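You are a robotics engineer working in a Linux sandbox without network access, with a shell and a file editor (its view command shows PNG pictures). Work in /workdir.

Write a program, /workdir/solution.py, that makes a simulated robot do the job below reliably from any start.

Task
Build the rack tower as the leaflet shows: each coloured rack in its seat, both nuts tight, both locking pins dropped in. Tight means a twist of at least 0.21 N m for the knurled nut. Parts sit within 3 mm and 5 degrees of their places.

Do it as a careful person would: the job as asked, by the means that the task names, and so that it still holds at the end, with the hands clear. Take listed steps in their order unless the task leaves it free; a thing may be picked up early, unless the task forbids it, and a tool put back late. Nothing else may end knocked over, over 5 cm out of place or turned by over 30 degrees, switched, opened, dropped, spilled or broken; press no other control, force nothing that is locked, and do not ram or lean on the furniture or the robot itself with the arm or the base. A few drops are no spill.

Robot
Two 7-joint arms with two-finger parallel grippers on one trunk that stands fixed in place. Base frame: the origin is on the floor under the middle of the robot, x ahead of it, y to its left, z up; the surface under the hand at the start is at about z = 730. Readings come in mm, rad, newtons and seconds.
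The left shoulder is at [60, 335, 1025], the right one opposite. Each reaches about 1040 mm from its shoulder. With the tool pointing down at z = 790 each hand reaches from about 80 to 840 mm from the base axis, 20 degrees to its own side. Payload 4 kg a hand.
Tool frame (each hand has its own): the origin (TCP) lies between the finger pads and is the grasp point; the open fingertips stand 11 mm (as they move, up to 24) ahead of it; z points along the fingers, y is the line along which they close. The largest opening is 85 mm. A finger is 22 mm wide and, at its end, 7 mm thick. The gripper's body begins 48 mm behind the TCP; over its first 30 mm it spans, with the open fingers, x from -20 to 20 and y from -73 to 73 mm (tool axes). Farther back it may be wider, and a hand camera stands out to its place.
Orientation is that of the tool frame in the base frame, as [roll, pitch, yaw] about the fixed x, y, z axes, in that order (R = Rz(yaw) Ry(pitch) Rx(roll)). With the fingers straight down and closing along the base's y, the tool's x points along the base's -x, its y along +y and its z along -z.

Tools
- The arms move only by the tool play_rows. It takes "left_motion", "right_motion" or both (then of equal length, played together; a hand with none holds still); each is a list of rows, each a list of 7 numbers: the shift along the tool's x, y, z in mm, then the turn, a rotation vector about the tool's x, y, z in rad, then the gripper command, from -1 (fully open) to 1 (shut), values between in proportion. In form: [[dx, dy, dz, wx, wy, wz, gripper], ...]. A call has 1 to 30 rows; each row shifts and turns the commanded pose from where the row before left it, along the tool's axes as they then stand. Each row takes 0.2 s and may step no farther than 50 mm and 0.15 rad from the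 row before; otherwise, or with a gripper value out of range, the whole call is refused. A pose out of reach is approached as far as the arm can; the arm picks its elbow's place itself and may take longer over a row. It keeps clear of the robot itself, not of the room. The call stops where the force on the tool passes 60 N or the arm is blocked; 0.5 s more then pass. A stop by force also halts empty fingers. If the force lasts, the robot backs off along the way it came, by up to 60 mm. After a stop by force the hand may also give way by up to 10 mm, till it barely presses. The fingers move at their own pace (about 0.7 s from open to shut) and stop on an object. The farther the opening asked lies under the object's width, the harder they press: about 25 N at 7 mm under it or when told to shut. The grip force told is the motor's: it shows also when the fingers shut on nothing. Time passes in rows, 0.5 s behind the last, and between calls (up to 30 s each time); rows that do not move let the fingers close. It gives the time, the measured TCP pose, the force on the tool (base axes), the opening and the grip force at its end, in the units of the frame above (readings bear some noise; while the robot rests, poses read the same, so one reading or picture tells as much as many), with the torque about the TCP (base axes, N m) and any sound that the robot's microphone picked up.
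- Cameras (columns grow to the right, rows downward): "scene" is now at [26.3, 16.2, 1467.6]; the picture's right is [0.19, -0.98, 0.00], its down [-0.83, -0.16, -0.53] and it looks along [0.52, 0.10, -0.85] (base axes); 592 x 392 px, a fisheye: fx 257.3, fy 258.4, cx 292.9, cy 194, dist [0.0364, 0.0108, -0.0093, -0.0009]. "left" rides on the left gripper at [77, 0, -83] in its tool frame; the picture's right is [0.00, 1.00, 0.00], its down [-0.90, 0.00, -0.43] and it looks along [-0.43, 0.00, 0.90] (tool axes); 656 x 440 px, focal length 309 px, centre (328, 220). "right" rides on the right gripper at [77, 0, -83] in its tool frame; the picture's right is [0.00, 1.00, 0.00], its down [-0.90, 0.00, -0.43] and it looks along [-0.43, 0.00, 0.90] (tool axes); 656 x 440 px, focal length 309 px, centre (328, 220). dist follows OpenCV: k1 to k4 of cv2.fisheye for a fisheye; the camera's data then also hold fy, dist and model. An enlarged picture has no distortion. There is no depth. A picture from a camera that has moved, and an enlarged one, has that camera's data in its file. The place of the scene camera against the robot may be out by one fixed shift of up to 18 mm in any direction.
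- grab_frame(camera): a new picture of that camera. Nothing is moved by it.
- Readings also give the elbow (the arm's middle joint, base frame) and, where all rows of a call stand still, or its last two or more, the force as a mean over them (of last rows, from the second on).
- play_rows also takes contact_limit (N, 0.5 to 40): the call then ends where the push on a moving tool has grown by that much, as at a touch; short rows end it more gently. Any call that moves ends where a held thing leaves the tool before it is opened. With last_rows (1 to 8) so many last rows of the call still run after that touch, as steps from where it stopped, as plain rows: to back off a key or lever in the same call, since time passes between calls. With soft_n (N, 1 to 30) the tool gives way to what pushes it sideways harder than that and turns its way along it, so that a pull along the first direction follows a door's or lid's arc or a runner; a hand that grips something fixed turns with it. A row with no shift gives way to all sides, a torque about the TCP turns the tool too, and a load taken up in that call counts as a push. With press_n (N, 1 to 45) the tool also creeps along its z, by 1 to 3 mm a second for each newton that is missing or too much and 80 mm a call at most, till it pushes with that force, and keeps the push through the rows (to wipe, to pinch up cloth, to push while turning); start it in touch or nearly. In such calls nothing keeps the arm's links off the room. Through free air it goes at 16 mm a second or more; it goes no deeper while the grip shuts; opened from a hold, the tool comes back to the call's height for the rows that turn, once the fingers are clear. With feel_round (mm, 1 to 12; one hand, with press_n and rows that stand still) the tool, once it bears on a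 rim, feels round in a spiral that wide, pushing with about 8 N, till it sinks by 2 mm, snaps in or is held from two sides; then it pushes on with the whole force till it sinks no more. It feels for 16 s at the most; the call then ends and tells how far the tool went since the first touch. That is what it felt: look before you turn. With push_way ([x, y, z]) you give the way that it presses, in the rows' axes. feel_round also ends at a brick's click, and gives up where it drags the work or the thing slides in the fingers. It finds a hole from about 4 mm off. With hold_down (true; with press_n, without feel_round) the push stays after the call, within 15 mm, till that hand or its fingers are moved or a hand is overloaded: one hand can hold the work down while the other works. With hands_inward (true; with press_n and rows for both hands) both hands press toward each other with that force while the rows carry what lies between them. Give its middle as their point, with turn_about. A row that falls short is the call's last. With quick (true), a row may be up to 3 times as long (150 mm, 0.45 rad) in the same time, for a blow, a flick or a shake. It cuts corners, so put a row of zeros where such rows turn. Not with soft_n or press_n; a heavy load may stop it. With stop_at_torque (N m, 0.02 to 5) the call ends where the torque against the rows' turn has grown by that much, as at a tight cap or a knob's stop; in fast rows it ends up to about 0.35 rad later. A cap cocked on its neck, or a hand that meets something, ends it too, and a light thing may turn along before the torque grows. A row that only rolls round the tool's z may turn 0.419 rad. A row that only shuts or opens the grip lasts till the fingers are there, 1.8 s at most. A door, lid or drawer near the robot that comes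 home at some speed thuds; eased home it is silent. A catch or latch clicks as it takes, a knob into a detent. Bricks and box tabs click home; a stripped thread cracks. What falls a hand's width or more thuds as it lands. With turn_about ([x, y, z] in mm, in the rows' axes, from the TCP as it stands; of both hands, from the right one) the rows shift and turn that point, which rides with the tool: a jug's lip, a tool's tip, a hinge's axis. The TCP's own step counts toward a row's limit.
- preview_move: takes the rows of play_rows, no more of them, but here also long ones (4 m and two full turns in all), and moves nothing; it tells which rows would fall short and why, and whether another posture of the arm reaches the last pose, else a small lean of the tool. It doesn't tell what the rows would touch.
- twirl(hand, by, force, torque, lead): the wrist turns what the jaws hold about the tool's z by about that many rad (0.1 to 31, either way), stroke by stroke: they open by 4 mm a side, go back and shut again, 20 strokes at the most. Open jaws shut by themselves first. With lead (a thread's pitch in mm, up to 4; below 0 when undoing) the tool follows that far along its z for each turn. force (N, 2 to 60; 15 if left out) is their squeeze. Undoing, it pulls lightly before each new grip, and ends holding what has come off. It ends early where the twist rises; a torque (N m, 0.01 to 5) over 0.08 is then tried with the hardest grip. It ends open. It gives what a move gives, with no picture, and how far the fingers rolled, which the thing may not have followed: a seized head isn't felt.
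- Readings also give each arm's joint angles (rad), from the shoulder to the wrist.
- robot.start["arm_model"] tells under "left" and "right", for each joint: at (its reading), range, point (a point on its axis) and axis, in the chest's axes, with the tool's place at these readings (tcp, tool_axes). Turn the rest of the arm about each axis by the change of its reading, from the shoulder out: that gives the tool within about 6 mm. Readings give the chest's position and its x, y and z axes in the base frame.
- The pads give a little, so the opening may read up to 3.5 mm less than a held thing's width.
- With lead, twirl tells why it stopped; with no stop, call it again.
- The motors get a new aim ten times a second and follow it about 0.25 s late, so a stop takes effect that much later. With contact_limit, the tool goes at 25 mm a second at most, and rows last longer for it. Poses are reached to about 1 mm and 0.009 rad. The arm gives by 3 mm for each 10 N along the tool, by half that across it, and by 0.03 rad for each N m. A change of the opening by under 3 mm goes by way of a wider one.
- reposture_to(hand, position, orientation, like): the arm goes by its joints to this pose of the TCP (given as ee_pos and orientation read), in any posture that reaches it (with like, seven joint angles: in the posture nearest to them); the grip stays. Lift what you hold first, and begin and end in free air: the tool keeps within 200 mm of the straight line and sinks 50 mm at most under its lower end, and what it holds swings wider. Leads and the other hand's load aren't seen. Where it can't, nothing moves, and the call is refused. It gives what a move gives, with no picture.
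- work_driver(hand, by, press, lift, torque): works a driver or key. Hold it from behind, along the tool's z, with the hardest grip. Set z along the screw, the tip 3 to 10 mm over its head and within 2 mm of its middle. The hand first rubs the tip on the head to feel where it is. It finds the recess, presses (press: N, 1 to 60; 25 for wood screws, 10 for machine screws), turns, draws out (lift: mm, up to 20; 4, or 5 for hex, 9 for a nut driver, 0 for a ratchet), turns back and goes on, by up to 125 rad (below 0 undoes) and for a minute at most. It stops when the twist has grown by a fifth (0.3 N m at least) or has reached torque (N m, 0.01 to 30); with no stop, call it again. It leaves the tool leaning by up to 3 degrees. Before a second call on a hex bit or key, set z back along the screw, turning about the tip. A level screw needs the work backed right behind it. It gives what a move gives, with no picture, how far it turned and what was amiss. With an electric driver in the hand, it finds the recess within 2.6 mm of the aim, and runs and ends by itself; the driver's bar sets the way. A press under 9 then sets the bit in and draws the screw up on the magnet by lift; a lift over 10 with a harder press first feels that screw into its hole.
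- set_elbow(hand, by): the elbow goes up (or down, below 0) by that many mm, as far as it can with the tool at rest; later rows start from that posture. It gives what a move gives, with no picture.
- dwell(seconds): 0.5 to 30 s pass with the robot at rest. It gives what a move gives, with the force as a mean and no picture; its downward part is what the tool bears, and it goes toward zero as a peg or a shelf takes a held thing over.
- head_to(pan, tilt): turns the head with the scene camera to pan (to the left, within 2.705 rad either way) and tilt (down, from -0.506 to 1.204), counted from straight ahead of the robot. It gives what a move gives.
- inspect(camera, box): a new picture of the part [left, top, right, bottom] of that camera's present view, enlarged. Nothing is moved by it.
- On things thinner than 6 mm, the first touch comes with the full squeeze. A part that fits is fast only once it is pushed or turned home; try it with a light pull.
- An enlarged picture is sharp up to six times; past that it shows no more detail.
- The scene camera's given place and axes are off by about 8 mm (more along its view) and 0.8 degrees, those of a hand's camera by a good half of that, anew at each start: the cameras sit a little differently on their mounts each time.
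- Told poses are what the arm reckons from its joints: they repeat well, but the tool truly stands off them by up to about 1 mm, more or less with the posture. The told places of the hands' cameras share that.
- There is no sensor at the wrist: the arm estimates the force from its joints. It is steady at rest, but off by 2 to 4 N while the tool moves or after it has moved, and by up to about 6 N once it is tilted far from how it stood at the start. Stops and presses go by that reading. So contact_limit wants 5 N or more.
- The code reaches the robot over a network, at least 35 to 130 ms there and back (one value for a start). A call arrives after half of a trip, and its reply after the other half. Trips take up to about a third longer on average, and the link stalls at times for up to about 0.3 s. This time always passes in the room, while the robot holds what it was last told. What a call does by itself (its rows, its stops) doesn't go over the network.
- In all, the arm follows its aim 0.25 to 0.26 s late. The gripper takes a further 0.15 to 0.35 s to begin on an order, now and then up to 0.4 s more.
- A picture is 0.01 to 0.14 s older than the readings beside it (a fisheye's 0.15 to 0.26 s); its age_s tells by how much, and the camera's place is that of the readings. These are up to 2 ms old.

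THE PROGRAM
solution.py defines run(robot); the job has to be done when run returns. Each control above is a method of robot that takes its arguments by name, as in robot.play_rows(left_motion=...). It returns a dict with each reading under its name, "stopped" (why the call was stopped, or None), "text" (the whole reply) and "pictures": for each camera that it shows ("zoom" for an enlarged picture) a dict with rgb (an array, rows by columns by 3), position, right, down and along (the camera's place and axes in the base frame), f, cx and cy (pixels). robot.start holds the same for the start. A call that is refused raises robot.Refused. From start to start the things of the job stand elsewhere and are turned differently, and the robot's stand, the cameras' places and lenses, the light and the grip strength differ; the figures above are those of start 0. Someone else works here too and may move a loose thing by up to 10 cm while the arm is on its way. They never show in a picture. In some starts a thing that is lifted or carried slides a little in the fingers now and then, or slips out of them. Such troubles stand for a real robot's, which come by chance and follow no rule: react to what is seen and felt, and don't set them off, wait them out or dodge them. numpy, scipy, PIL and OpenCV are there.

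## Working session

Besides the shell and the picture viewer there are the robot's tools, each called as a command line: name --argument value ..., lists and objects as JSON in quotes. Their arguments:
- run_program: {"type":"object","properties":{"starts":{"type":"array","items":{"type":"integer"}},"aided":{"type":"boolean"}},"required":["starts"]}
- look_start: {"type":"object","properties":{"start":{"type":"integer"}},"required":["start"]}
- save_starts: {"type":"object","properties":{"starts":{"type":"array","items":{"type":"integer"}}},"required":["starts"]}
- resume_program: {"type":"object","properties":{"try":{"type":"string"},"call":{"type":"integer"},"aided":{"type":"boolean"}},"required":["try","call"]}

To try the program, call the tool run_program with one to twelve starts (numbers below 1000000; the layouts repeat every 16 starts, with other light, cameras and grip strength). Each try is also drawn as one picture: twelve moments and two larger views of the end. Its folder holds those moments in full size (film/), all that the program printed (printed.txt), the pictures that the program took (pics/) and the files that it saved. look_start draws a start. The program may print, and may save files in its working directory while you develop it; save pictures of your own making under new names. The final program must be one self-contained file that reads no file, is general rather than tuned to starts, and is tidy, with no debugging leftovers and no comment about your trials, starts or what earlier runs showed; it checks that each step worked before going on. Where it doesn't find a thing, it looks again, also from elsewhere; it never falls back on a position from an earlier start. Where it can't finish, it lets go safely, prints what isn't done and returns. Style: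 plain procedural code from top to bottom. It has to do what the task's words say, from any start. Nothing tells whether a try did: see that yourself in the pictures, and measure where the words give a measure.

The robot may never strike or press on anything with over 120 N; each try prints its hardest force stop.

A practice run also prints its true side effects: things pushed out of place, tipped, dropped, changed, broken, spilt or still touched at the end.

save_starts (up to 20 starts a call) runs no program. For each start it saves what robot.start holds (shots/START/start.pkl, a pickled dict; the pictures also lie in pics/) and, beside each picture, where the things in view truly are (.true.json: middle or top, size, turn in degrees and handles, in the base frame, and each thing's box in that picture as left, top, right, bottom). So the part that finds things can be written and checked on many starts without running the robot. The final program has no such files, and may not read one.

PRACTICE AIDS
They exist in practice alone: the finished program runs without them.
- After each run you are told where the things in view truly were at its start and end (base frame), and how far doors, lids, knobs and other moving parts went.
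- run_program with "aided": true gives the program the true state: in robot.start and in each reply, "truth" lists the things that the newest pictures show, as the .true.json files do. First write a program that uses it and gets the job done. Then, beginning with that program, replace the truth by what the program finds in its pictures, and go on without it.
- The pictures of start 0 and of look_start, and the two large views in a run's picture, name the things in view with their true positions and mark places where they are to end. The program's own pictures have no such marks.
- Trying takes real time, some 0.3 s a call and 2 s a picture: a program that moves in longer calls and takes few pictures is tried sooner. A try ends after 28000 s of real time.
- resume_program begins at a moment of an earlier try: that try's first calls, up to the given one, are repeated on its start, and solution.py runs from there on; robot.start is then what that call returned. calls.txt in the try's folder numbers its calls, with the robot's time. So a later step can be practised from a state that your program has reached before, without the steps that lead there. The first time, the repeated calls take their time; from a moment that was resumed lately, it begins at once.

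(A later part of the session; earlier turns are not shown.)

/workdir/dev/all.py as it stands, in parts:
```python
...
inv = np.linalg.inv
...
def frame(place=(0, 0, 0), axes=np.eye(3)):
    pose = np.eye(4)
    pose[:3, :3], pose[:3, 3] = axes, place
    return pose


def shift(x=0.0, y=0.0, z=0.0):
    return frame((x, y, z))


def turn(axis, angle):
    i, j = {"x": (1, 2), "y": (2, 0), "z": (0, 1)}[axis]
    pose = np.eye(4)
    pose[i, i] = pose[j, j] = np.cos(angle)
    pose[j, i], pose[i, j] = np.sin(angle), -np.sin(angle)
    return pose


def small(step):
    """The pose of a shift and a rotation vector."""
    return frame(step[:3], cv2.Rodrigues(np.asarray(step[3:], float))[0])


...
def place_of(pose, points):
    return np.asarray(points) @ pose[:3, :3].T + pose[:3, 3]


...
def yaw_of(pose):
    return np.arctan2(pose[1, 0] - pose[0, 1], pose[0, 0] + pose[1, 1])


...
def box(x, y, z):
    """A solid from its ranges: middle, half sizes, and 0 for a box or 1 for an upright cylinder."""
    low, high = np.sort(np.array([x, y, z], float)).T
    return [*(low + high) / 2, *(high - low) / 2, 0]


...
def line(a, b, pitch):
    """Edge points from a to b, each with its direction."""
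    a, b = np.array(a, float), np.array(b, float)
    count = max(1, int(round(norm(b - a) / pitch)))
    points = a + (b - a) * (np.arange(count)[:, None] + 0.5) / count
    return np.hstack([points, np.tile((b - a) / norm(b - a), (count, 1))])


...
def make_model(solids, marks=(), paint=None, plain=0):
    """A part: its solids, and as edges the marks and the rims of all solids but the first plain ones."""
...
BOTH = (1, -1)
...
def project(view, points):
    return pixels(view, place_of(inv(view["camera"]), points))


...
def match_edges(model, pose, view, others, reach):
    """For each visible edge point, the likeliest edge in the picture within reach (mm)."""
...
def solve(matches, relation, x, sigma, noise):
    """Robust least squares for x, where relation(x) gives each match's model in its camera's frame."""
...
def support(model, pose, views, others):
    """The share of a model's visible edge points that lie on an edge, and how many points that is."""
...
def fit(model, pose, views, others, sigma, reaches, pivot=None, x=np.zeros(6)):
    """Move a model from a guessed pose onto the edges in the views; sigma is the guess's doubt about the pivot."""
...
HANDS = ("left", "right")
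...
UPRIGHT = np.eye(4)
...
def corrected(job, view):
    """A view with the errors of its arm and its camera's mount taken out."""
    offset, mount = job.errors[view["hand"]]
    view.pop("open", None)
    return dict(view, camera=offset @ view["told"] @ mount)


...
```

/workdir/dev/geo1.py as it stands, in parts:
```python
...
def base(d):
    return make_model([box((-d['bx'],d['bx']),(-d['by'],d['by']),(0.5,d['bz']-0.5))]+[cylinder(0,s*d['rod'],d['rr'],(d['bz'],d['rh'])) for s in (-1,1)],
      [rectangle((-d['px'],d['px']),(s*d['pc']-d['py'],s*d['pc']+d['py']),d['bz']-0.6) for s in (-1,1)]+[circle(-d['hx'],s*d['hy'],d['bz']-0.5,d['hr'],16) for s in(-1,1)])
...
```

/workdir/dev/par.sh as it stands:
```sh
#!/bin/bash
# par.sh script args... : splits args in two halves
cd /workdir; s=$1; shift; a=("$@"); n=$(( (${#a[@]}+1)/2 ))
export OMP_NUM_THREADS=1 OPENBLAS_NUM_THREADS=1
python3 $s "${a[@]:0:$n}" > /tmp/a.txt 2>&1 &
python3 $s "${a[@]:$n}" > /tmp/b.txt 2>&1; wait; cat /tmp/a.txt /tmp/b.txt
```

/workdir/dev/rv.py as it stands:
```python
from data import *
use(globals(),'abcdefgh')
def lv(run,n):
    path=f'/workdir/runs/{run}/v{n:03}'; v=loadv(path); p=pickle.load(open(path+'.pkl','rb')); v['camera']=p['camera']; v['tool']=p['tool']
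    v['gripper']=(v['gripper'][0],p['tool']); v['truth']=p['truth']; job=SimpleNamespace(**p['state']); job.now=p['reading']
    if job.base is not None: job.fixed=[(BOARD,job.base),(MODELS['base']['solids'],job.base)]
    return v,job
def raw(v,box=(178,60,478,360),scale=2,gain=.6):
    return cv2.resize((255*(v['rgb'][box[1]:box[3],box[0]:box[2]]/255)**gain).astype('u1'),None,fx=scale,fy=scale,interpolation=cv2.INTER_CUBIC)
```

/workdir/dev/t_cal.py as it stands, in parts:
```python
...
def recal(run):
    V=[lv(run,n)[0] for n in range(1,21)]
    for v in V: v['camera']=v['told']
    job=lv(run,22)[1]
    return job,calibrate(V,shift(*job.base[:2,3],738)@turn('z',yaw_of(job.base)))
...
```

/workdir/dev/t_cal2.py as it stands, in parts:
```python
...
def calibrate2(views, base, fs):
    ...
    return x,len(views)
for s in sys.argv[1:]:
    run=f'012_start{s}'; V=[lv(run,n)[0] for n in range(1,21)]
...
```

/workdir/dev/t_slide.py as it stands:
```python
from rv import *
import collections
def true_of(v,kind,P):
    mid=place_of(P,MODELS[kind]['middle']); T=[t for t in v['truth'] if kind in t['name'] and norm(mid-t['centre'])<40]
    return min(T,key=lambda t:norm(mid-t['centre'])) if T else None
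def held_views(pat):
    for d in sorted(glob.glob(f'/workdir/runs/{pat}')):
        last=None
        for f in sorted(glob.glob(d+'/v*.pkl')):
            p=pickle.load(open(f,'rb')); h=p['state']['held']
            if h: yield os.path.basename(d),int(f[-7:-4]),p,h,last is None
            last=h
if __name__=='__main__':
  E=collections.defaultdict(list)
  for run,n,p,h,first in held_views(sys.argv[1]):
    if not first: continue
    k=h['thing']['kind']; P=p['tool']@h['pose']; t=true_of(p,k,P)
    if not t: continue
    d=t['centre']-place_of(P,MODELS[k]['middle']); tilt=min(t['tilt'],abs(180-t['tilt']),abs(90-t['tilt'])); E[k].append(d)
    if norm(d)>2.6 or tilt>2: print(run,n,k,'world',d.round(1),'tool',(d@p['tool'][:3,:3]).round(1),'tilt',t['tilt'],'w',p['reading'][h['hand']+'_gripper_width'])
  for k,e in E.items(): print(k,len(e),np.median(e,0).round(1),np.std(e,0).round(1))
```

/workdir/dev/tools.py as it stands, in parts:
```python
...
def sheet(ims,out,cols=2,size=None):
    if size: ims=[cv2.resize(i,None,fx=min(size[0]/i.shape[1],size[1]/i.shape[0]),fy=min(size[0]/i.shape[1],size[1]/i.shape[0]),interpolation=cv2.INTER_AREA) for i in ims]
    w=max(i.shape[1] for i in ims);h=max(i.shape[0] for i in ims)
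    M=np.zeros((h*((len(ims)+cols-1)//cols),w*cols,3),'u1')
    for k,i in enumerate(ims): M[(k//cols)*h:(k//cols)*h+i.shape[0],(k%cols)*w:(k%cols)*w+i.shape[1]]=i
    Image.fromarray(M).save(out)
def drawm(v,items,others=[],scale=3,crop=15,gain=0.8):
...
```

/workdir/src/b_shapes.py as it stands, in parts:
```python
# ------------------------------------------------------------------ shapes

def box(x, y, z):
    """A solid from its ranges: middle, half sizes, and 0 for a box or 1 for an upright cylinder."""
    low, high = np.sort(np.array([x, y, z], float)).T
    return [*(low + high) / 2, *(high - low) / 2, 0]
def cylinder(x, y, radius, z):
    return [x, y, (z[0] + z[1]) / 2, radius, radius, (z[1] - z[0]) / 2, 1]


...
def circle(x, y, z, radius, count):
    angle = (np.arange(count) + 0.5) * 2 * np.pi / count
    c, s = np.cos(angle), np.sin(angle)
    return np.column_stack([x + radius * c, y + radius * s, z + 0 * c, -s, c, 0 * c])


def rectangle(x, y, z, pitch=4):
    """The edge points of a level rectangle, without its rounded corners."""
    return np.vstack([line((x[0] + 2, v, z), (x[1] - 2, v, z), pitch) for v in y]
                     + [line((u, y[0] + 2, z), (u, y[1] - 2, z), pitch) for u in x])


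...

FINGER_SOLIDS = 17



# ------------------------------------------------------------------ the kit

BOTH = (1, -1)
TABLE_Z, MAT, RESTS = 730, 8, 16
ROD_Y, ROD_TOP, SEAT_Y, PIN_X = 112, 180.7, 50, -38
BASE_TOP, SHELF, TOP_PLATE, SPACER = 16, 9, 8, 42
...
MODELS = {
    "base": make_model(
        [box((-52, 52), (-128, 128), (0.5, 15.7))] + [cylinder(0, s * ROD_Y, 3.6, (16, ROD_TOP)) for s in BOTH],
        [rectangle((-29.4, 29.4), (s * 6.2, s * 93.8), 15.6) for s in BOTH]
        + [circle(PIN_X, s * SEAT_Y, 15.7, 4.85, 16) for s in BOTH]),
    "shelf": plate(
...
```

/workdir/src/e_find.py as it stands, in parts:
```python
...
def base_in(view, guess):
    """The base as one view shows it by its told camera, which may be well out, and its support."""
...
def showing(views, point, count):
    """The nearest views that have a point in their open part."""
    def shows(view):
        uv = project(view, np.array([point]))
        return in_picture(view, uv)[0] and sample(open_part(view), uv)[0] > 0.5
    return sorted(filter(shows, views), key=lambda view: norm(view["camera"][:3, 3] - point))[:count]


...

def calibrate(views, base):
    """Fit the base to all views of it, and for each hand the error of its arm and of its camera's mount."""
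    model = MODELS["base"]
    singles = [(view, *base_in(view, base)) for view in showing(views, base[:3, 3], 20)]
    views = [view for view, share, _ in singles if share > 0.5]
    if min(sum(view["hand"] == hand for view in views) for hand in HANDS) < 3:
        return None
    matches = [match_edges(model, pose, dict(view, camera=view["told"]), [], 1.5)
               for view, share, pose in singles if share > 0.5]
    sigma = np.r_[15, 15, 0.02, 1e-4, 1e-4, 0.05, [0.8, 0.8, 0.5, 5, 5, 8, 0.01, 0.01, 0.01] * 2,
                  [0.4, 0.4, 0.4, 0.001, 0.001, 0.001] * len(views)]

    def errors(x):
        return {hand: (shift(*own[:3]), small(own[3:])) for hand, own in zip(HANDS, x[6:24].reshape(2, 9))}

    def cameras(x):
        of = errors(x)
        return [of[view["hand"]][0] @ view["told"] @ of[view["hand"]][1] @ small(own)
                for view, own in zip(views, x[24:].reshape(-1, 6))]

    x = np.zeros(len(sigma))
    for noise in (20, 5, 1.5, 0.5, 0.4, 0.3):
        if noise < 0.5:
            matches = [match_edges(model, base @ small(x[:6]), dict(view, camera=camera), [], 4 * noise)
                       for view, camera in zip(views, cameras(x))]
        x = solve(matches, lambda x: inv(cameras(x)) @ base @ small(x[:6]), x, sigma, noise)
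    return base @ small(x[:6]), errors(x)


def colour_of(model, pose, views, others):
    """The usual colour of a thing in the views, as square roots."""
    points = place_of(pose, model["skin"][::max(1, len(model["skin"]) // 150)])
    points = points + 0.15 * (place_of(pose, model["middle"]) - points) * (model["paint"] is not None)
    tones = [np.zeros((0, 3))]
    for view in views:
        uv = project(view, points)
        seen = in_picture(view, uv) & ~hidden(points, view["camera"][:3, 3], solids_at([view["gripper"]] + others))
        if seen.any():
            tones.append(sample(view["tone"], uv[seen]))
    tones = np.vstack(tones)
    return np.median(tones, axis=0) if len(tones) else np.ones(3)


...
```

View /workdir/view/a.png

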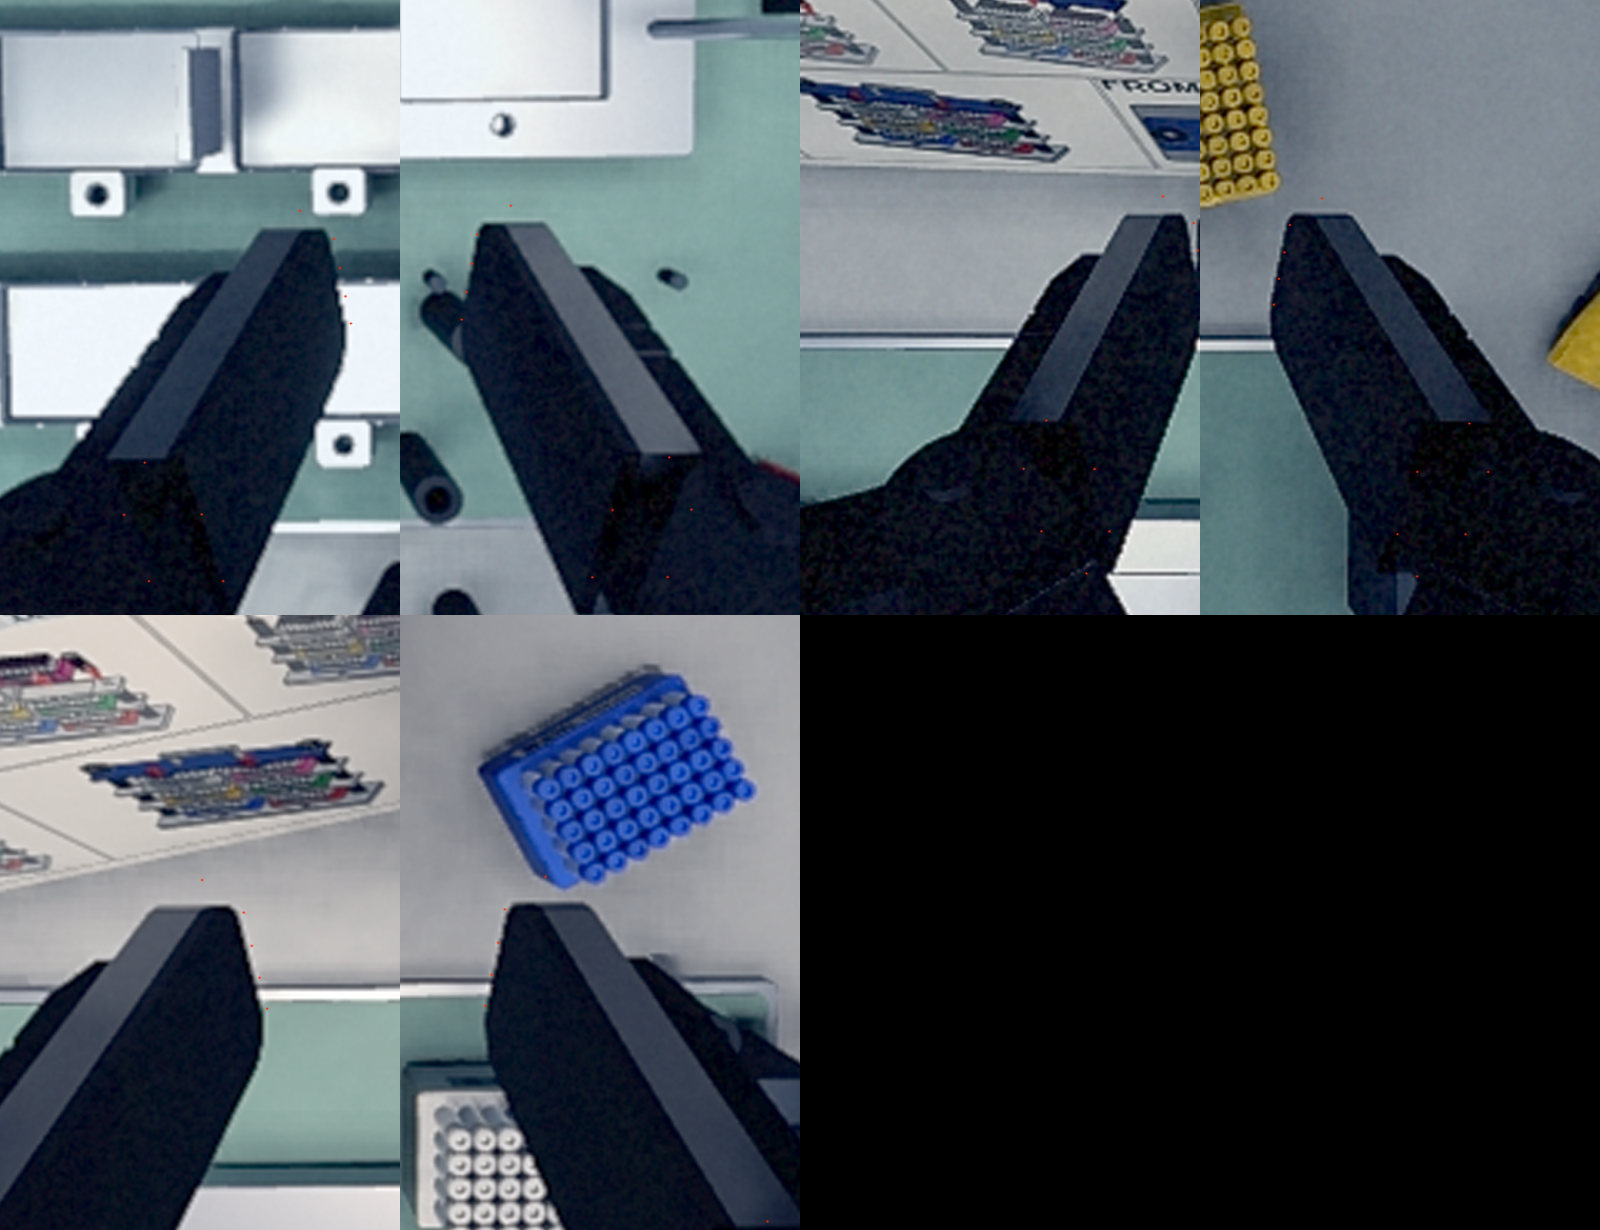

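```bash
cd /workdir/dev; sed -i 's/^for s in sys.argv\[1:\]:/for s in sys.argv[1:] if __name__=="__main__" else []:/' t_cal2.py; cat > t_cal3.py <<'E'
from t_cal2 import *
def FM(a=42.6,b=49.6):
    e=[]
    for s in BOTH:
        e+=[line((11,s*a,-25),(11,s*a,7),3),line((11,s*b,-25),(11,s*b,7),3),line((-11,s*a,-25),(-11,s*a,7),3),line((11,s*44,-27),(11,s*48.5,-27),1.5),line((-8,s*a,11),(8,s*a,11),3)]
    return make_model([box((0,1),(0,1),(-300,-301))],e,plain=1)
F=FM()
for s in sys.argv[1:]:
    run=f'012_start{s}'; V=[lv(run,n)[0] for n in range(1,21)]
    for v in V: v['camera']=v['told']
    job=lv(run,22)[1]; B=shift(*job.base[:2,3],738)@turn('z',yaw_of(job.base))
    for fs in (1e-5,0.02):
        x,n=calibrate2(V,B,(fs,0.02)); out=[]
        for hand,own in zip(HANDS,x[6:26].reshape(2,10)):
            W=[dict(v,camera=inv(v['tool'])@v['told']@small(own[3:9])@np.diag([1,1,1+own[9],1]),gripper=(v['gripper'][0][:1],UPRIGHT)) for v in V if v['hand']==hand]
            W=[dict(w,camera=inv(frame(v['reading'][hand+'_ee_pos'],Rotation.from_euler('xyz',v['reading'][hand+'_orientation']).as_matrix()))@v['told']@small(own[3:9])@np.diag([1,1,1+own[9],1])) for w,v in zip(W,[v for v in V if v['hand']==hand])]
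            P=fit(F,UPRIGHT,W,[],(3,3,3,1e-4,1e-4,1e-4),(2,1.5,1,1,.7)); out.append((P[:3,3].round(1),round(float(support(F,P,W,[])[0]),2)))
        print(s,fs,out)
E
cd ..; dev/par.sh dev/t_cal3.py 0 1 3 5 9 10 11 14 | sed 's/array//g' | sort -k2,2
```

```text
0 0.02 [(([-0.5, -0.3,  2.1]), 0.76), (([-0.1, -0.1,  1.4]), 0.79)]
1 0.02 [(([-0.1, -0.3,  1.2]), 0.75), (([-0.7, -0.2,  1.5]), 0.82)]
10 0.02 [(([-0.2,  0.1,  1.3]), 0.71), (([-0.2,  0.3,  0.6]), 0.8)]
11 0.02 [(([-0.6, -0.1,  1.6]), 0.76), (([-0.2,  1. ,  0.7]), 0.71)]
14 0.02 [(([-0.9,  0.1,  0.9]), 0.68), (([-1.1,  0. ,  1. ]), 0.75)]
3 0.02 [(([-0.1, -0.3,  2.2]), 0.79), (([-0.8, -0.7,  1.6]), 0.78)]
5 0.02 [(([-0.3, -0. ,  2. ]), 0.73), (([-0.7,  1. ,  2. ]), 0.8)]
9 0.02 [(([-0.7, -0.4,  1.1]), 0.75), (([0., 0., 1.]), 0.58)]
0 1e-05 [(([ 0. , -0.3,  0.1]), 0.77), (([ 0.2, -0.1,  0.8]), 0.79)]
1 1e-05 [(([ 0.5, -0.3, -0.2]), 0.78), (([-0.1, -0.2, -0.3]), 0.83)]
10 1e-05 [(([-0. ,  0.1,  0.9]), 0.71), (([ 0.2,  0.3, -0.4]), 0.81)]
11 1e-05 [(([-0.2,  0. ,  0.1]), 0.77), (([-0. ,  1. , -0.2]), 0.71)]
14 1e-05 [(([-0.5,  0.1, -0.3]), 0.7), (([ 0.2,  0.3, -0.6]), 0.78)]
3 1e-05 [(([ 0.6, -0.3, -0.1]), 0.79), (([ 0.2, -0.6, -0.8]), 0.79)]
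5 1e-05 [(([ 0.2, -0.1,  0.7]), 0.75), (([ 0.6,  0.8, -0.3]), 0.82)]
9 1e-05 [(([ 0.1, -0.6,  0.3]), 0.78), (([-0.9, -0.1, -0.2]), 0.76)]
```

```bash
cd /workdir; python3 - <<'E'
p='/workdir/src/b_shapes.py'; s=open(p).read()
s=s.replace('''FINGER_SOLIDS = 17


''','''FINGER_SOLIDS = 17
OPEN_PADS = make_model(
    [box((-11, 11), (s * 42.6, s * 49.6), (-27, 11)) for s in BOTH],
    [line((x, s * y, -25), (x, s * y, 7), 3) for s in BOTH for x, y in ((11, 42.6), (11, 49.6), (-11, 42.6))]
    + [line((11, s * 44, -27), (11, s * 48.5, -27), 1.5) for s in BOTH]
    + [line((-8, s * 42.6, 11), (8, s * 42.6, 11), 3) for s in BOTH], plain=2)

''').replace('''BOTH = (1, -1)
TABLE_Z''','TABLE_Z').replace('''# ------------------------------------------------------------------ shapes
''','''# ------------------------------------------------------------------ shapes

BOTH = (1, -1)

''')
open(p,'w').write(s)
p='/workdir/src/e_find.py'; s=open(p).read()
old=s[s.index('def calibrate('):s.index('def colour_of(')]
new='''def calibrate(views, base):
    """Fit the base and the open pads to all views, and so for each hand the error of its arm and its camera's mount."""
    model = MODELS["base"]
    singles = [(view, *base_in(view, base)) for view in showing(views, base[:3, 3], 20)]
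    views = [view for view, share, _ in singles if share > 0.5]
    if min(sum(view["hand"] == hand for view in views) for hand in HANDS) < 3:
        return None
    matches = [match_edges(model, pose, dict(view, camera=view["told"]), [], 1.5)
               for view, share, pose in singles if share > 0.5]
    sigma = np.r_[15, 15, 0.02, 1e-4, 1e-4, 0.05, [0.8, 0.8, 0.5, 5, 5, 8, 0.01, 0.01, 0.01] * 2,
                  [0.4, 0.4, 0.4, 0.001, 0.001, 0.001] * len(views)]

    def errors(x):
        return {hand: (shift(*own[:3]), small(own[3:])) for hand, own in zip(HANDS, x[6:24].reshape(2, 9))}

    def relation(x):
        """The base in each camera's frame, then the tool."""
        of = errors(x)
        mounted = [view["told"] @ of[view["hand"]][1] for view in views]
        return ([inv(of[view["hand"]][0] @ camera @ small(own)) @ base @ small(x[:6])
                 for view, camera, own in zip(views, mounted, x[24:].reshape(-1, 6))]
                + [inv(camera) @ view["tool"] for view, camera in zip(views, mounted)])

    x = np.zeros(len(sigma))
    for noise in (20, 5, 1.5, 0.9, 0.6, 0.4, 0.3):
        if noise < 1:
            matches = [match_edges(each, pose, dict(view, camera=UPRIGHT, gripper=(OPEN_PADS["solids"], tool)), [], 3 * noise)
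                       for each, pose, view, tool in zip([model] * len(views) + [OPEN_PADS] * len(views), relation(x),
                                                         views * 2, relation(x)[len(views):] * 2)]
        x = solve(matches, relation, x, sigma, noise)
    return base @ small(x[:6]), errors(x)


'''
s=s.replace(old,new); open(p,'w').write(s)
E
sed -i "s/for v in V: v\['camera'\]=v\['told'\]/for v in V: v['camera']=v['told']; assert np.allclose(v['tool'][:3,3],v['reading'][v['hand']+'_ee_pos'])/" dev/t_cal.py;  time dev/par.sh dev/t_cal.py 0 1 3 5 9 10 11 14 | sed 's/array//g' | grep -v old
```

```text
0 [569.669  80.585 738.001] [(([-0.6,  0.4,  0.2]), ([ 0.6,  1. , -3.6])), (([ 0.6, -0.4, -0.6]), ([0.2, 5. , 6.1]))]
   new {'right': (15, ([0.17, 0.23]), ([0.5 , 0.83])), 'left': (3, ([-0.11, -0.08]), ([0.84, 0.53]))}
1 [519.958  80.163 737.999] [(([-0.2,  0.6,  0.1]), ([-1. ,  1.9,  5.7])), (([ 0.2, -0.6,  0.3]), ([ 3. , -2.4, 14.3]))]
   new {'right': (6, ([0.39, 0.22]), ([0.43, 0.56])), 'left': (2, ([ 0.38, -0.62]), ([0.38, 0.65]))}
3 [520.88  130.192 737.997] [(([-0. ,  0.1,  0.7]), ([ 4.3,  4.9, -6.1])), (([ 0. , -0.1,  1.4]), ([ -4.4,  -0.1, -15.2]))]
   new {'right': (15, ([ 0.73, -0.28]), ([1.17, 0.8 ])), 'left': (3, ([-0.37,  0.3 ]), ([0.66, 0.56]))}
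5 [620.312  80.736 737.999] [(([ 0.5,  0.5, -0.2]), ([  1.3,  -2.9, -11.5])), (([-0.5, -0.5,  0.7]), ([ 0.7, -0.3, -4.6]))]
   new {'right': (15, ([0.77, 0.12]), ([0.95, 0.3 ])), 'left': (5, ([-0.39,  0.46]), ([1.27, 0.64]))}
9 [670.102 129.398 737.999] [(([0.5, 0. , 0.3]), ([ 3.9, -5.2, -0.3])), (([-0.5, -0. ,  0.2]), ([  3.1,   0.6, -12.6]))]
   new {'left': (8, ([-0.  , -0.55]), ([0.47, 0.64])), 'right': (3, ([ 0.78, -0.46]), ([0.9 , 0.48]))}
10 [619.915  30.263 737.999] [(([0.1, 0.2, 0.5]), ([ 2.2,  4.1, -1.9])), (([-0.1, -0.2,  0.4]), ([ 2.7, -1.2,  4.5]))]
   new {'right': (12, ([0.54, 0.39]), ([0.64, 0.5 ])), 'left': (4, ([0.43, 0.2 ]), ([0.68, 0.25]))}
11 [619.296  30.578 737.998] [(([0. , 0.2, 0.6]), ([5.1, 5.2, 2.6])), (([-0. , -0.2,  0.5]), ([ 1.2,  1.4, -3.6]))]
   new {'left': (5, ([0.21, 0.42]), ([0.43, 0.48])), 'right': (4, ([0.68, 0.69]), ([0.84, 0.82]))}
14 [620.089 179.977 737.999] [(([0.4, 0.4, 0.4]), ([ 5.1, -4.6,  2.3])), (([-0.4, -0.4,  0.4]), ([ 1. , -2.2,  0.2]))]
   new {'right': (1, ([0.27, 0.25]), ([0.27, 0.25])), 'left': (4, ([-0.43,  0.23]), ([0.58, 0.63]))}
real	0m40.305s
user	1m14.665s
sys	0m1.262s
```

```bash
cd /workdir; cat > dev/t_cal4.py <<'E'
from t_cal import *
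G=collections.defaultdict(list)
for s in sys.argv[1:]:
    run=f'012_start{s}'; job,(B,err)=recal(run); job.errors=err
    for n in range(1,21):
        v=corrected(job,lv(run,n)[0]); M=MODELS['base']
        P=fit(M,B,[v],[],(.5,.5,.01,1e-4,1e-4,1e-3),(1.5,1)); m=match_edges(M,P,v,[],1.5)
        if not m or support(M,P,[v],[])[0]<.6: continue
        for p,nm,off,w,sc in zip(m['points'],m['normal'],m['offset'],m['weight'],m['scale']):
            a=np.abs(p); 
            if p[2]>17: key,ax=('rodtop',(0,0,1)) if p[2]>180 else ('rod',None)
            elif a[1]>127.5: key,ax=f'y128 z{p[2]:.0f}',(0,np.sign(p[1]),0)
            elif a[0]>51.5: key,ax=f'x52 z{p[2]:.0f}',(np.sign(p[0]),0,0)
            elif abs(a[0]-29.4)<.01: key,ax='px',(np.sign(p[0]),0,0)
            elif abs(a[1]-93.8)<.01: key,ax='py93',(0,np.sign(p[1]),0)
            elif abs(a[1]-6.2)<.01: key,ax='py6',(0,np.sign(p[1]),0)
            else: continue
            if ax is None or w<.5: continue
            d=(project(v,place_of(P,[p+ax]))-project(v,place_of(P,[p])))[0]@nm
            if abs(d)>.5*sc: G[key].append(off/d)
for k,e in sorted(G.items()): print(k,len(e),np.percentile(e,[25,50,75]).round(2))
E
dev/par.sh dev/t_cal4.py 0 1 3 5 9 10 11 14
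```

```text
px 4611 [-0.04  0.13  0.33]
py6 1466 [-0.45 -0.23 -0.08]
py93 1478 [-0.08  0.15  0.37]
rodtop 247 [0.85 1.21 1.51]
x52 z0 1459 [-0.92 -0.31  0.22]
x52 z16 6899 [-0.4  -0.16  0.02]
y128 z0 279 [-1.54 -0.63  1.44]
y128 z16 2640 [-0.28 -0.09  0.06]
px 4607 [-0.04  0.13  0.35]
py6 1380 [-0.58 -0.3  -0.11]
py93 1352 [-0.16  0.05  0.19]
rodtop 344 [0.68 0.98 1.28]
x52 z0 1529 [-0.88 -0.03  0.77]
x52 z16 7058 [-0.31 -0.09  0.08]
y128 z0 218 [-0.77 -0.09  1.76]
y128 z16 2403 [-0.27 -0.08  0.06]
```

```bash
cd /workdir; python3 - <<'E'
p='/workdir/src/b_shapes.py'; s=open(p).read()
s=s.replace("112, 180.7, 50","112, 181.7, 50").replace("box((-52, 52), (-128, 128), (0.5, 15.7))","box((-51.9, 51.9), (-127.9, 127.9), (0.5, 15.7))").replace("rectangle((-29.4, 29.4), (s * 6.2, s * 93.8), 15.6)","rectangle((-29.5, 29.5), (s * 6, s * 93.9), 15.6)")
open(p,'w').write(s)
E
cat > dev/t_hr.py <<'E'
from t_slide import *
def HR(rt=4.0,rc=4.4,zc=37,top=44,X=26.3,Y=40.8,Z=23.5):
    tubes=[(9*i-18,9*j-31.5) for i in range(5) for j in (0,7)]
    solids=[box((-21,21),(-27,27),(24,43.5))]+[cylinder(x,y,rt,(Z,zc)) for x,y in tubes]+[cylinder(x,y,rc,(zc,top)) for x,y in tubes]
    marks=[circle(x,y,z,r,10) for x,y in tubes for z,r in ((Z+.3,rt),(zc,rc),(top,rc-.3))]+[line((a*X,b*Y,2),(a*X,b*Y,22),2) for a in BOTH for b in BOTH]
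    return make_model(solids+[box((-X,X),(-Y,Y),(.5,Z))],marks,'bright',plain=len(solids))
if __name__=='__main__':
  ims=[]
  for s,n in ((0,77),(1,64),(11,55),(10,69)):
    v,job=lv(f'012_start{s}',n); M=HR(); P=v['tool']@job.held['pose']; P=fit(M,P,[v],[],(1,1,1,.01,.01,.01),(2,1.5,1))
    ims.append(drawm(v,[(M,P)],scale=3,crop=8,gain=.6)); print(support(M,P,[v],[]))
  sheet(ims,'/workdir/view/a.png',2,size=(800,640))
E
python3 dev/t_hr.py
```

```text
(np.float64(0.7968946333308773), 188)
(np.float64(0.7321654791272361), 157)
(np.float64(0.6772624602277062), 186)
(np.float64(0.8326785610117424), 153)
```

View /workdir/view/a.png

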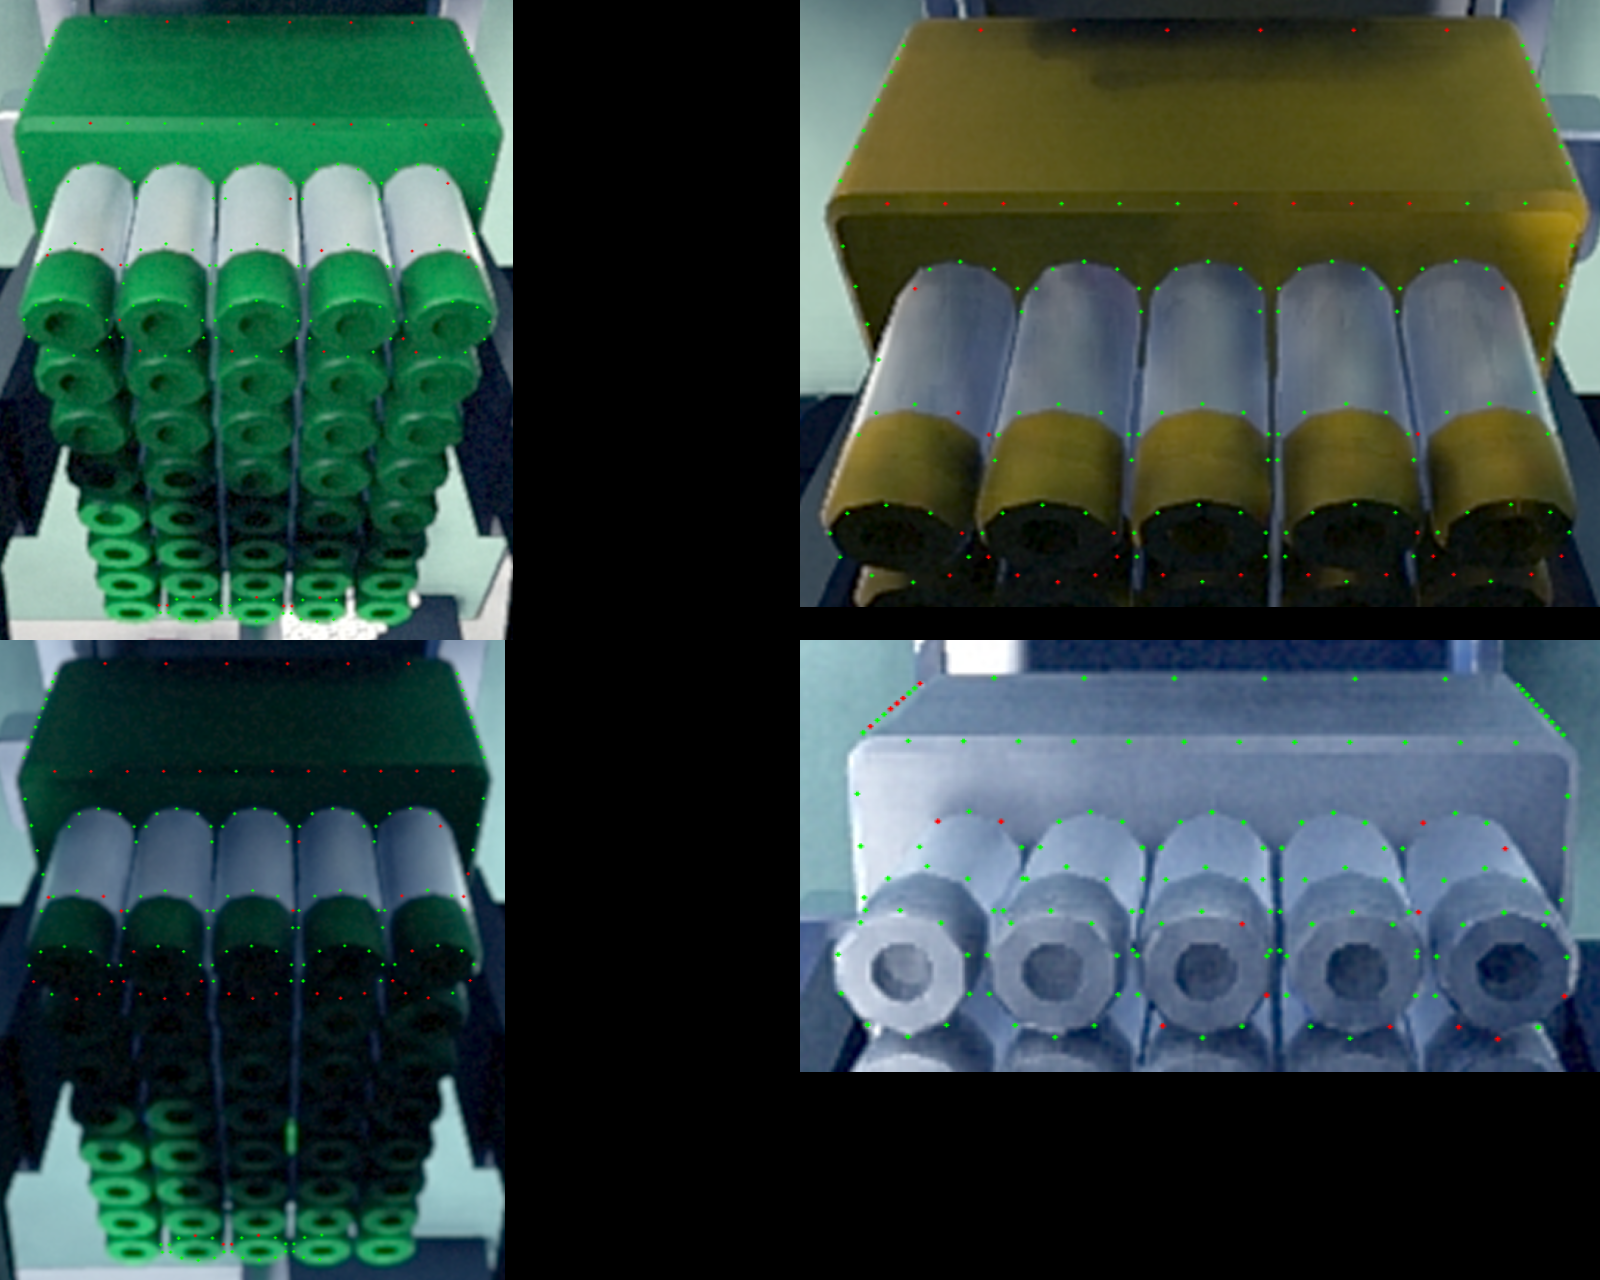

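```bash
cd /workdir; cat > dev/t_hr2.py <<'E'
from t_slide import *
def HR(rt=4.0,rc=4.4,zc=37,top=44,X=26.3,Y=40.8,Z=23.5,Yb=41,rtop=4.1,zt=23.8):
    tubes=[(9*i-18,9*j-31.5) for i in range(5) for j in (0,7)]
    solids=[box((-21,21),(-27,27),(24,43.5))]+[cylinder(x,y,rt,(Z,zc)) for x,y in tubes]+[cylinder(x,y,rc,(zc,top)) for x,y in tubes]+[box((-X,X),(-Y,Y),(0,Z))]
    marks=[circle(x,y,z,r,10) for x,y in tubes for z,r in ((zt,rt),(zc,rc),(top,rtop))]+[line((a*X,b*Y,2),(a*X,b*Y,22),2) for a in BOTH for b in BOTH]+[rectangle((-X,X),(-Yb,Yb),0,2),rectangle((-X,X),(-Y,Y),Z,4)]
    return make_model(solids,marks,'bright',plain=len(solids))
V=[]
for run,n,p,h,first in held_views('012_*'):
    if first and h['thing']['kind']=='rack' and h['grip']['cost']<2:
        v,job=lv(run,n); V.append((v,fit(HR(),v['tool']@h['pose'],[v],[],(1,1,1,.01,.01,.01),(3,2,1.5,1))))
V=[x for x in V if support(HR(),x[1],[x[0]],[])[0]>.6][::2]
def res(**k):
    M=HR(**k); r=[]
    for v,P in V:
        Q=fit(M,P,[v],[],(1,1,1,.01,.01,.01),(1.2,1)); m=match_edges(M,Q,v,[],1.2)
        r.append((np.minimum(np.abs(m['offset']/m['scale']),.8)*m['weight']).sum()/m['weight'].sum())
    return np.mean(r)
K=dict(rt=4.0,rc=4.4,zc=37,top=44,X=26.3,Y=40.8,Z=23.5,Yb=41,rtop=4.1,zt=23.8); best=res(**K); print(len(V),best)
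for it in range(3):
    for k in K:
        for d in (.2,-.2):
            while True:
                K2=dict(K,**{k:round(K[k]+d,2)}); r=res(**K2)
                if r<best-.0005: K,best=K2,r
                else: break
    print(K,best)
E
python3 dev/t_hr2.py
```

```text
20 0.29767505988624005
{'rt': 4.0, 'rc': 3.8, 'zc': 37.2, 'top': 43.8, 'X': 26.1, 'Y': 40.8, 'Z': 22.9, 'Yb': 41.2, 'rtop': 3.7, 'zt': 24.2} 0.1999631607888214
{'rt': 4.0, 'rc': 3.8, 'zc': 37.2, 'top': 43.6, 'X': 25.9, 'Y': 40.8, 'Z': 22.9, 'Yb': 41.0, 'rtop': 3.7, 'zt': 24.2} 0.19206301953469415
{'rt': 4.0, 'rc': 3.8, 'zc': 37.2, 'top': 43.6, 'X': 25.7, 'Y': 40.8, 'Z': 22.9, 'Yb': 41.0, 'rtop': 3.7, 'zt': 24.2} 0.1890375395538796
```

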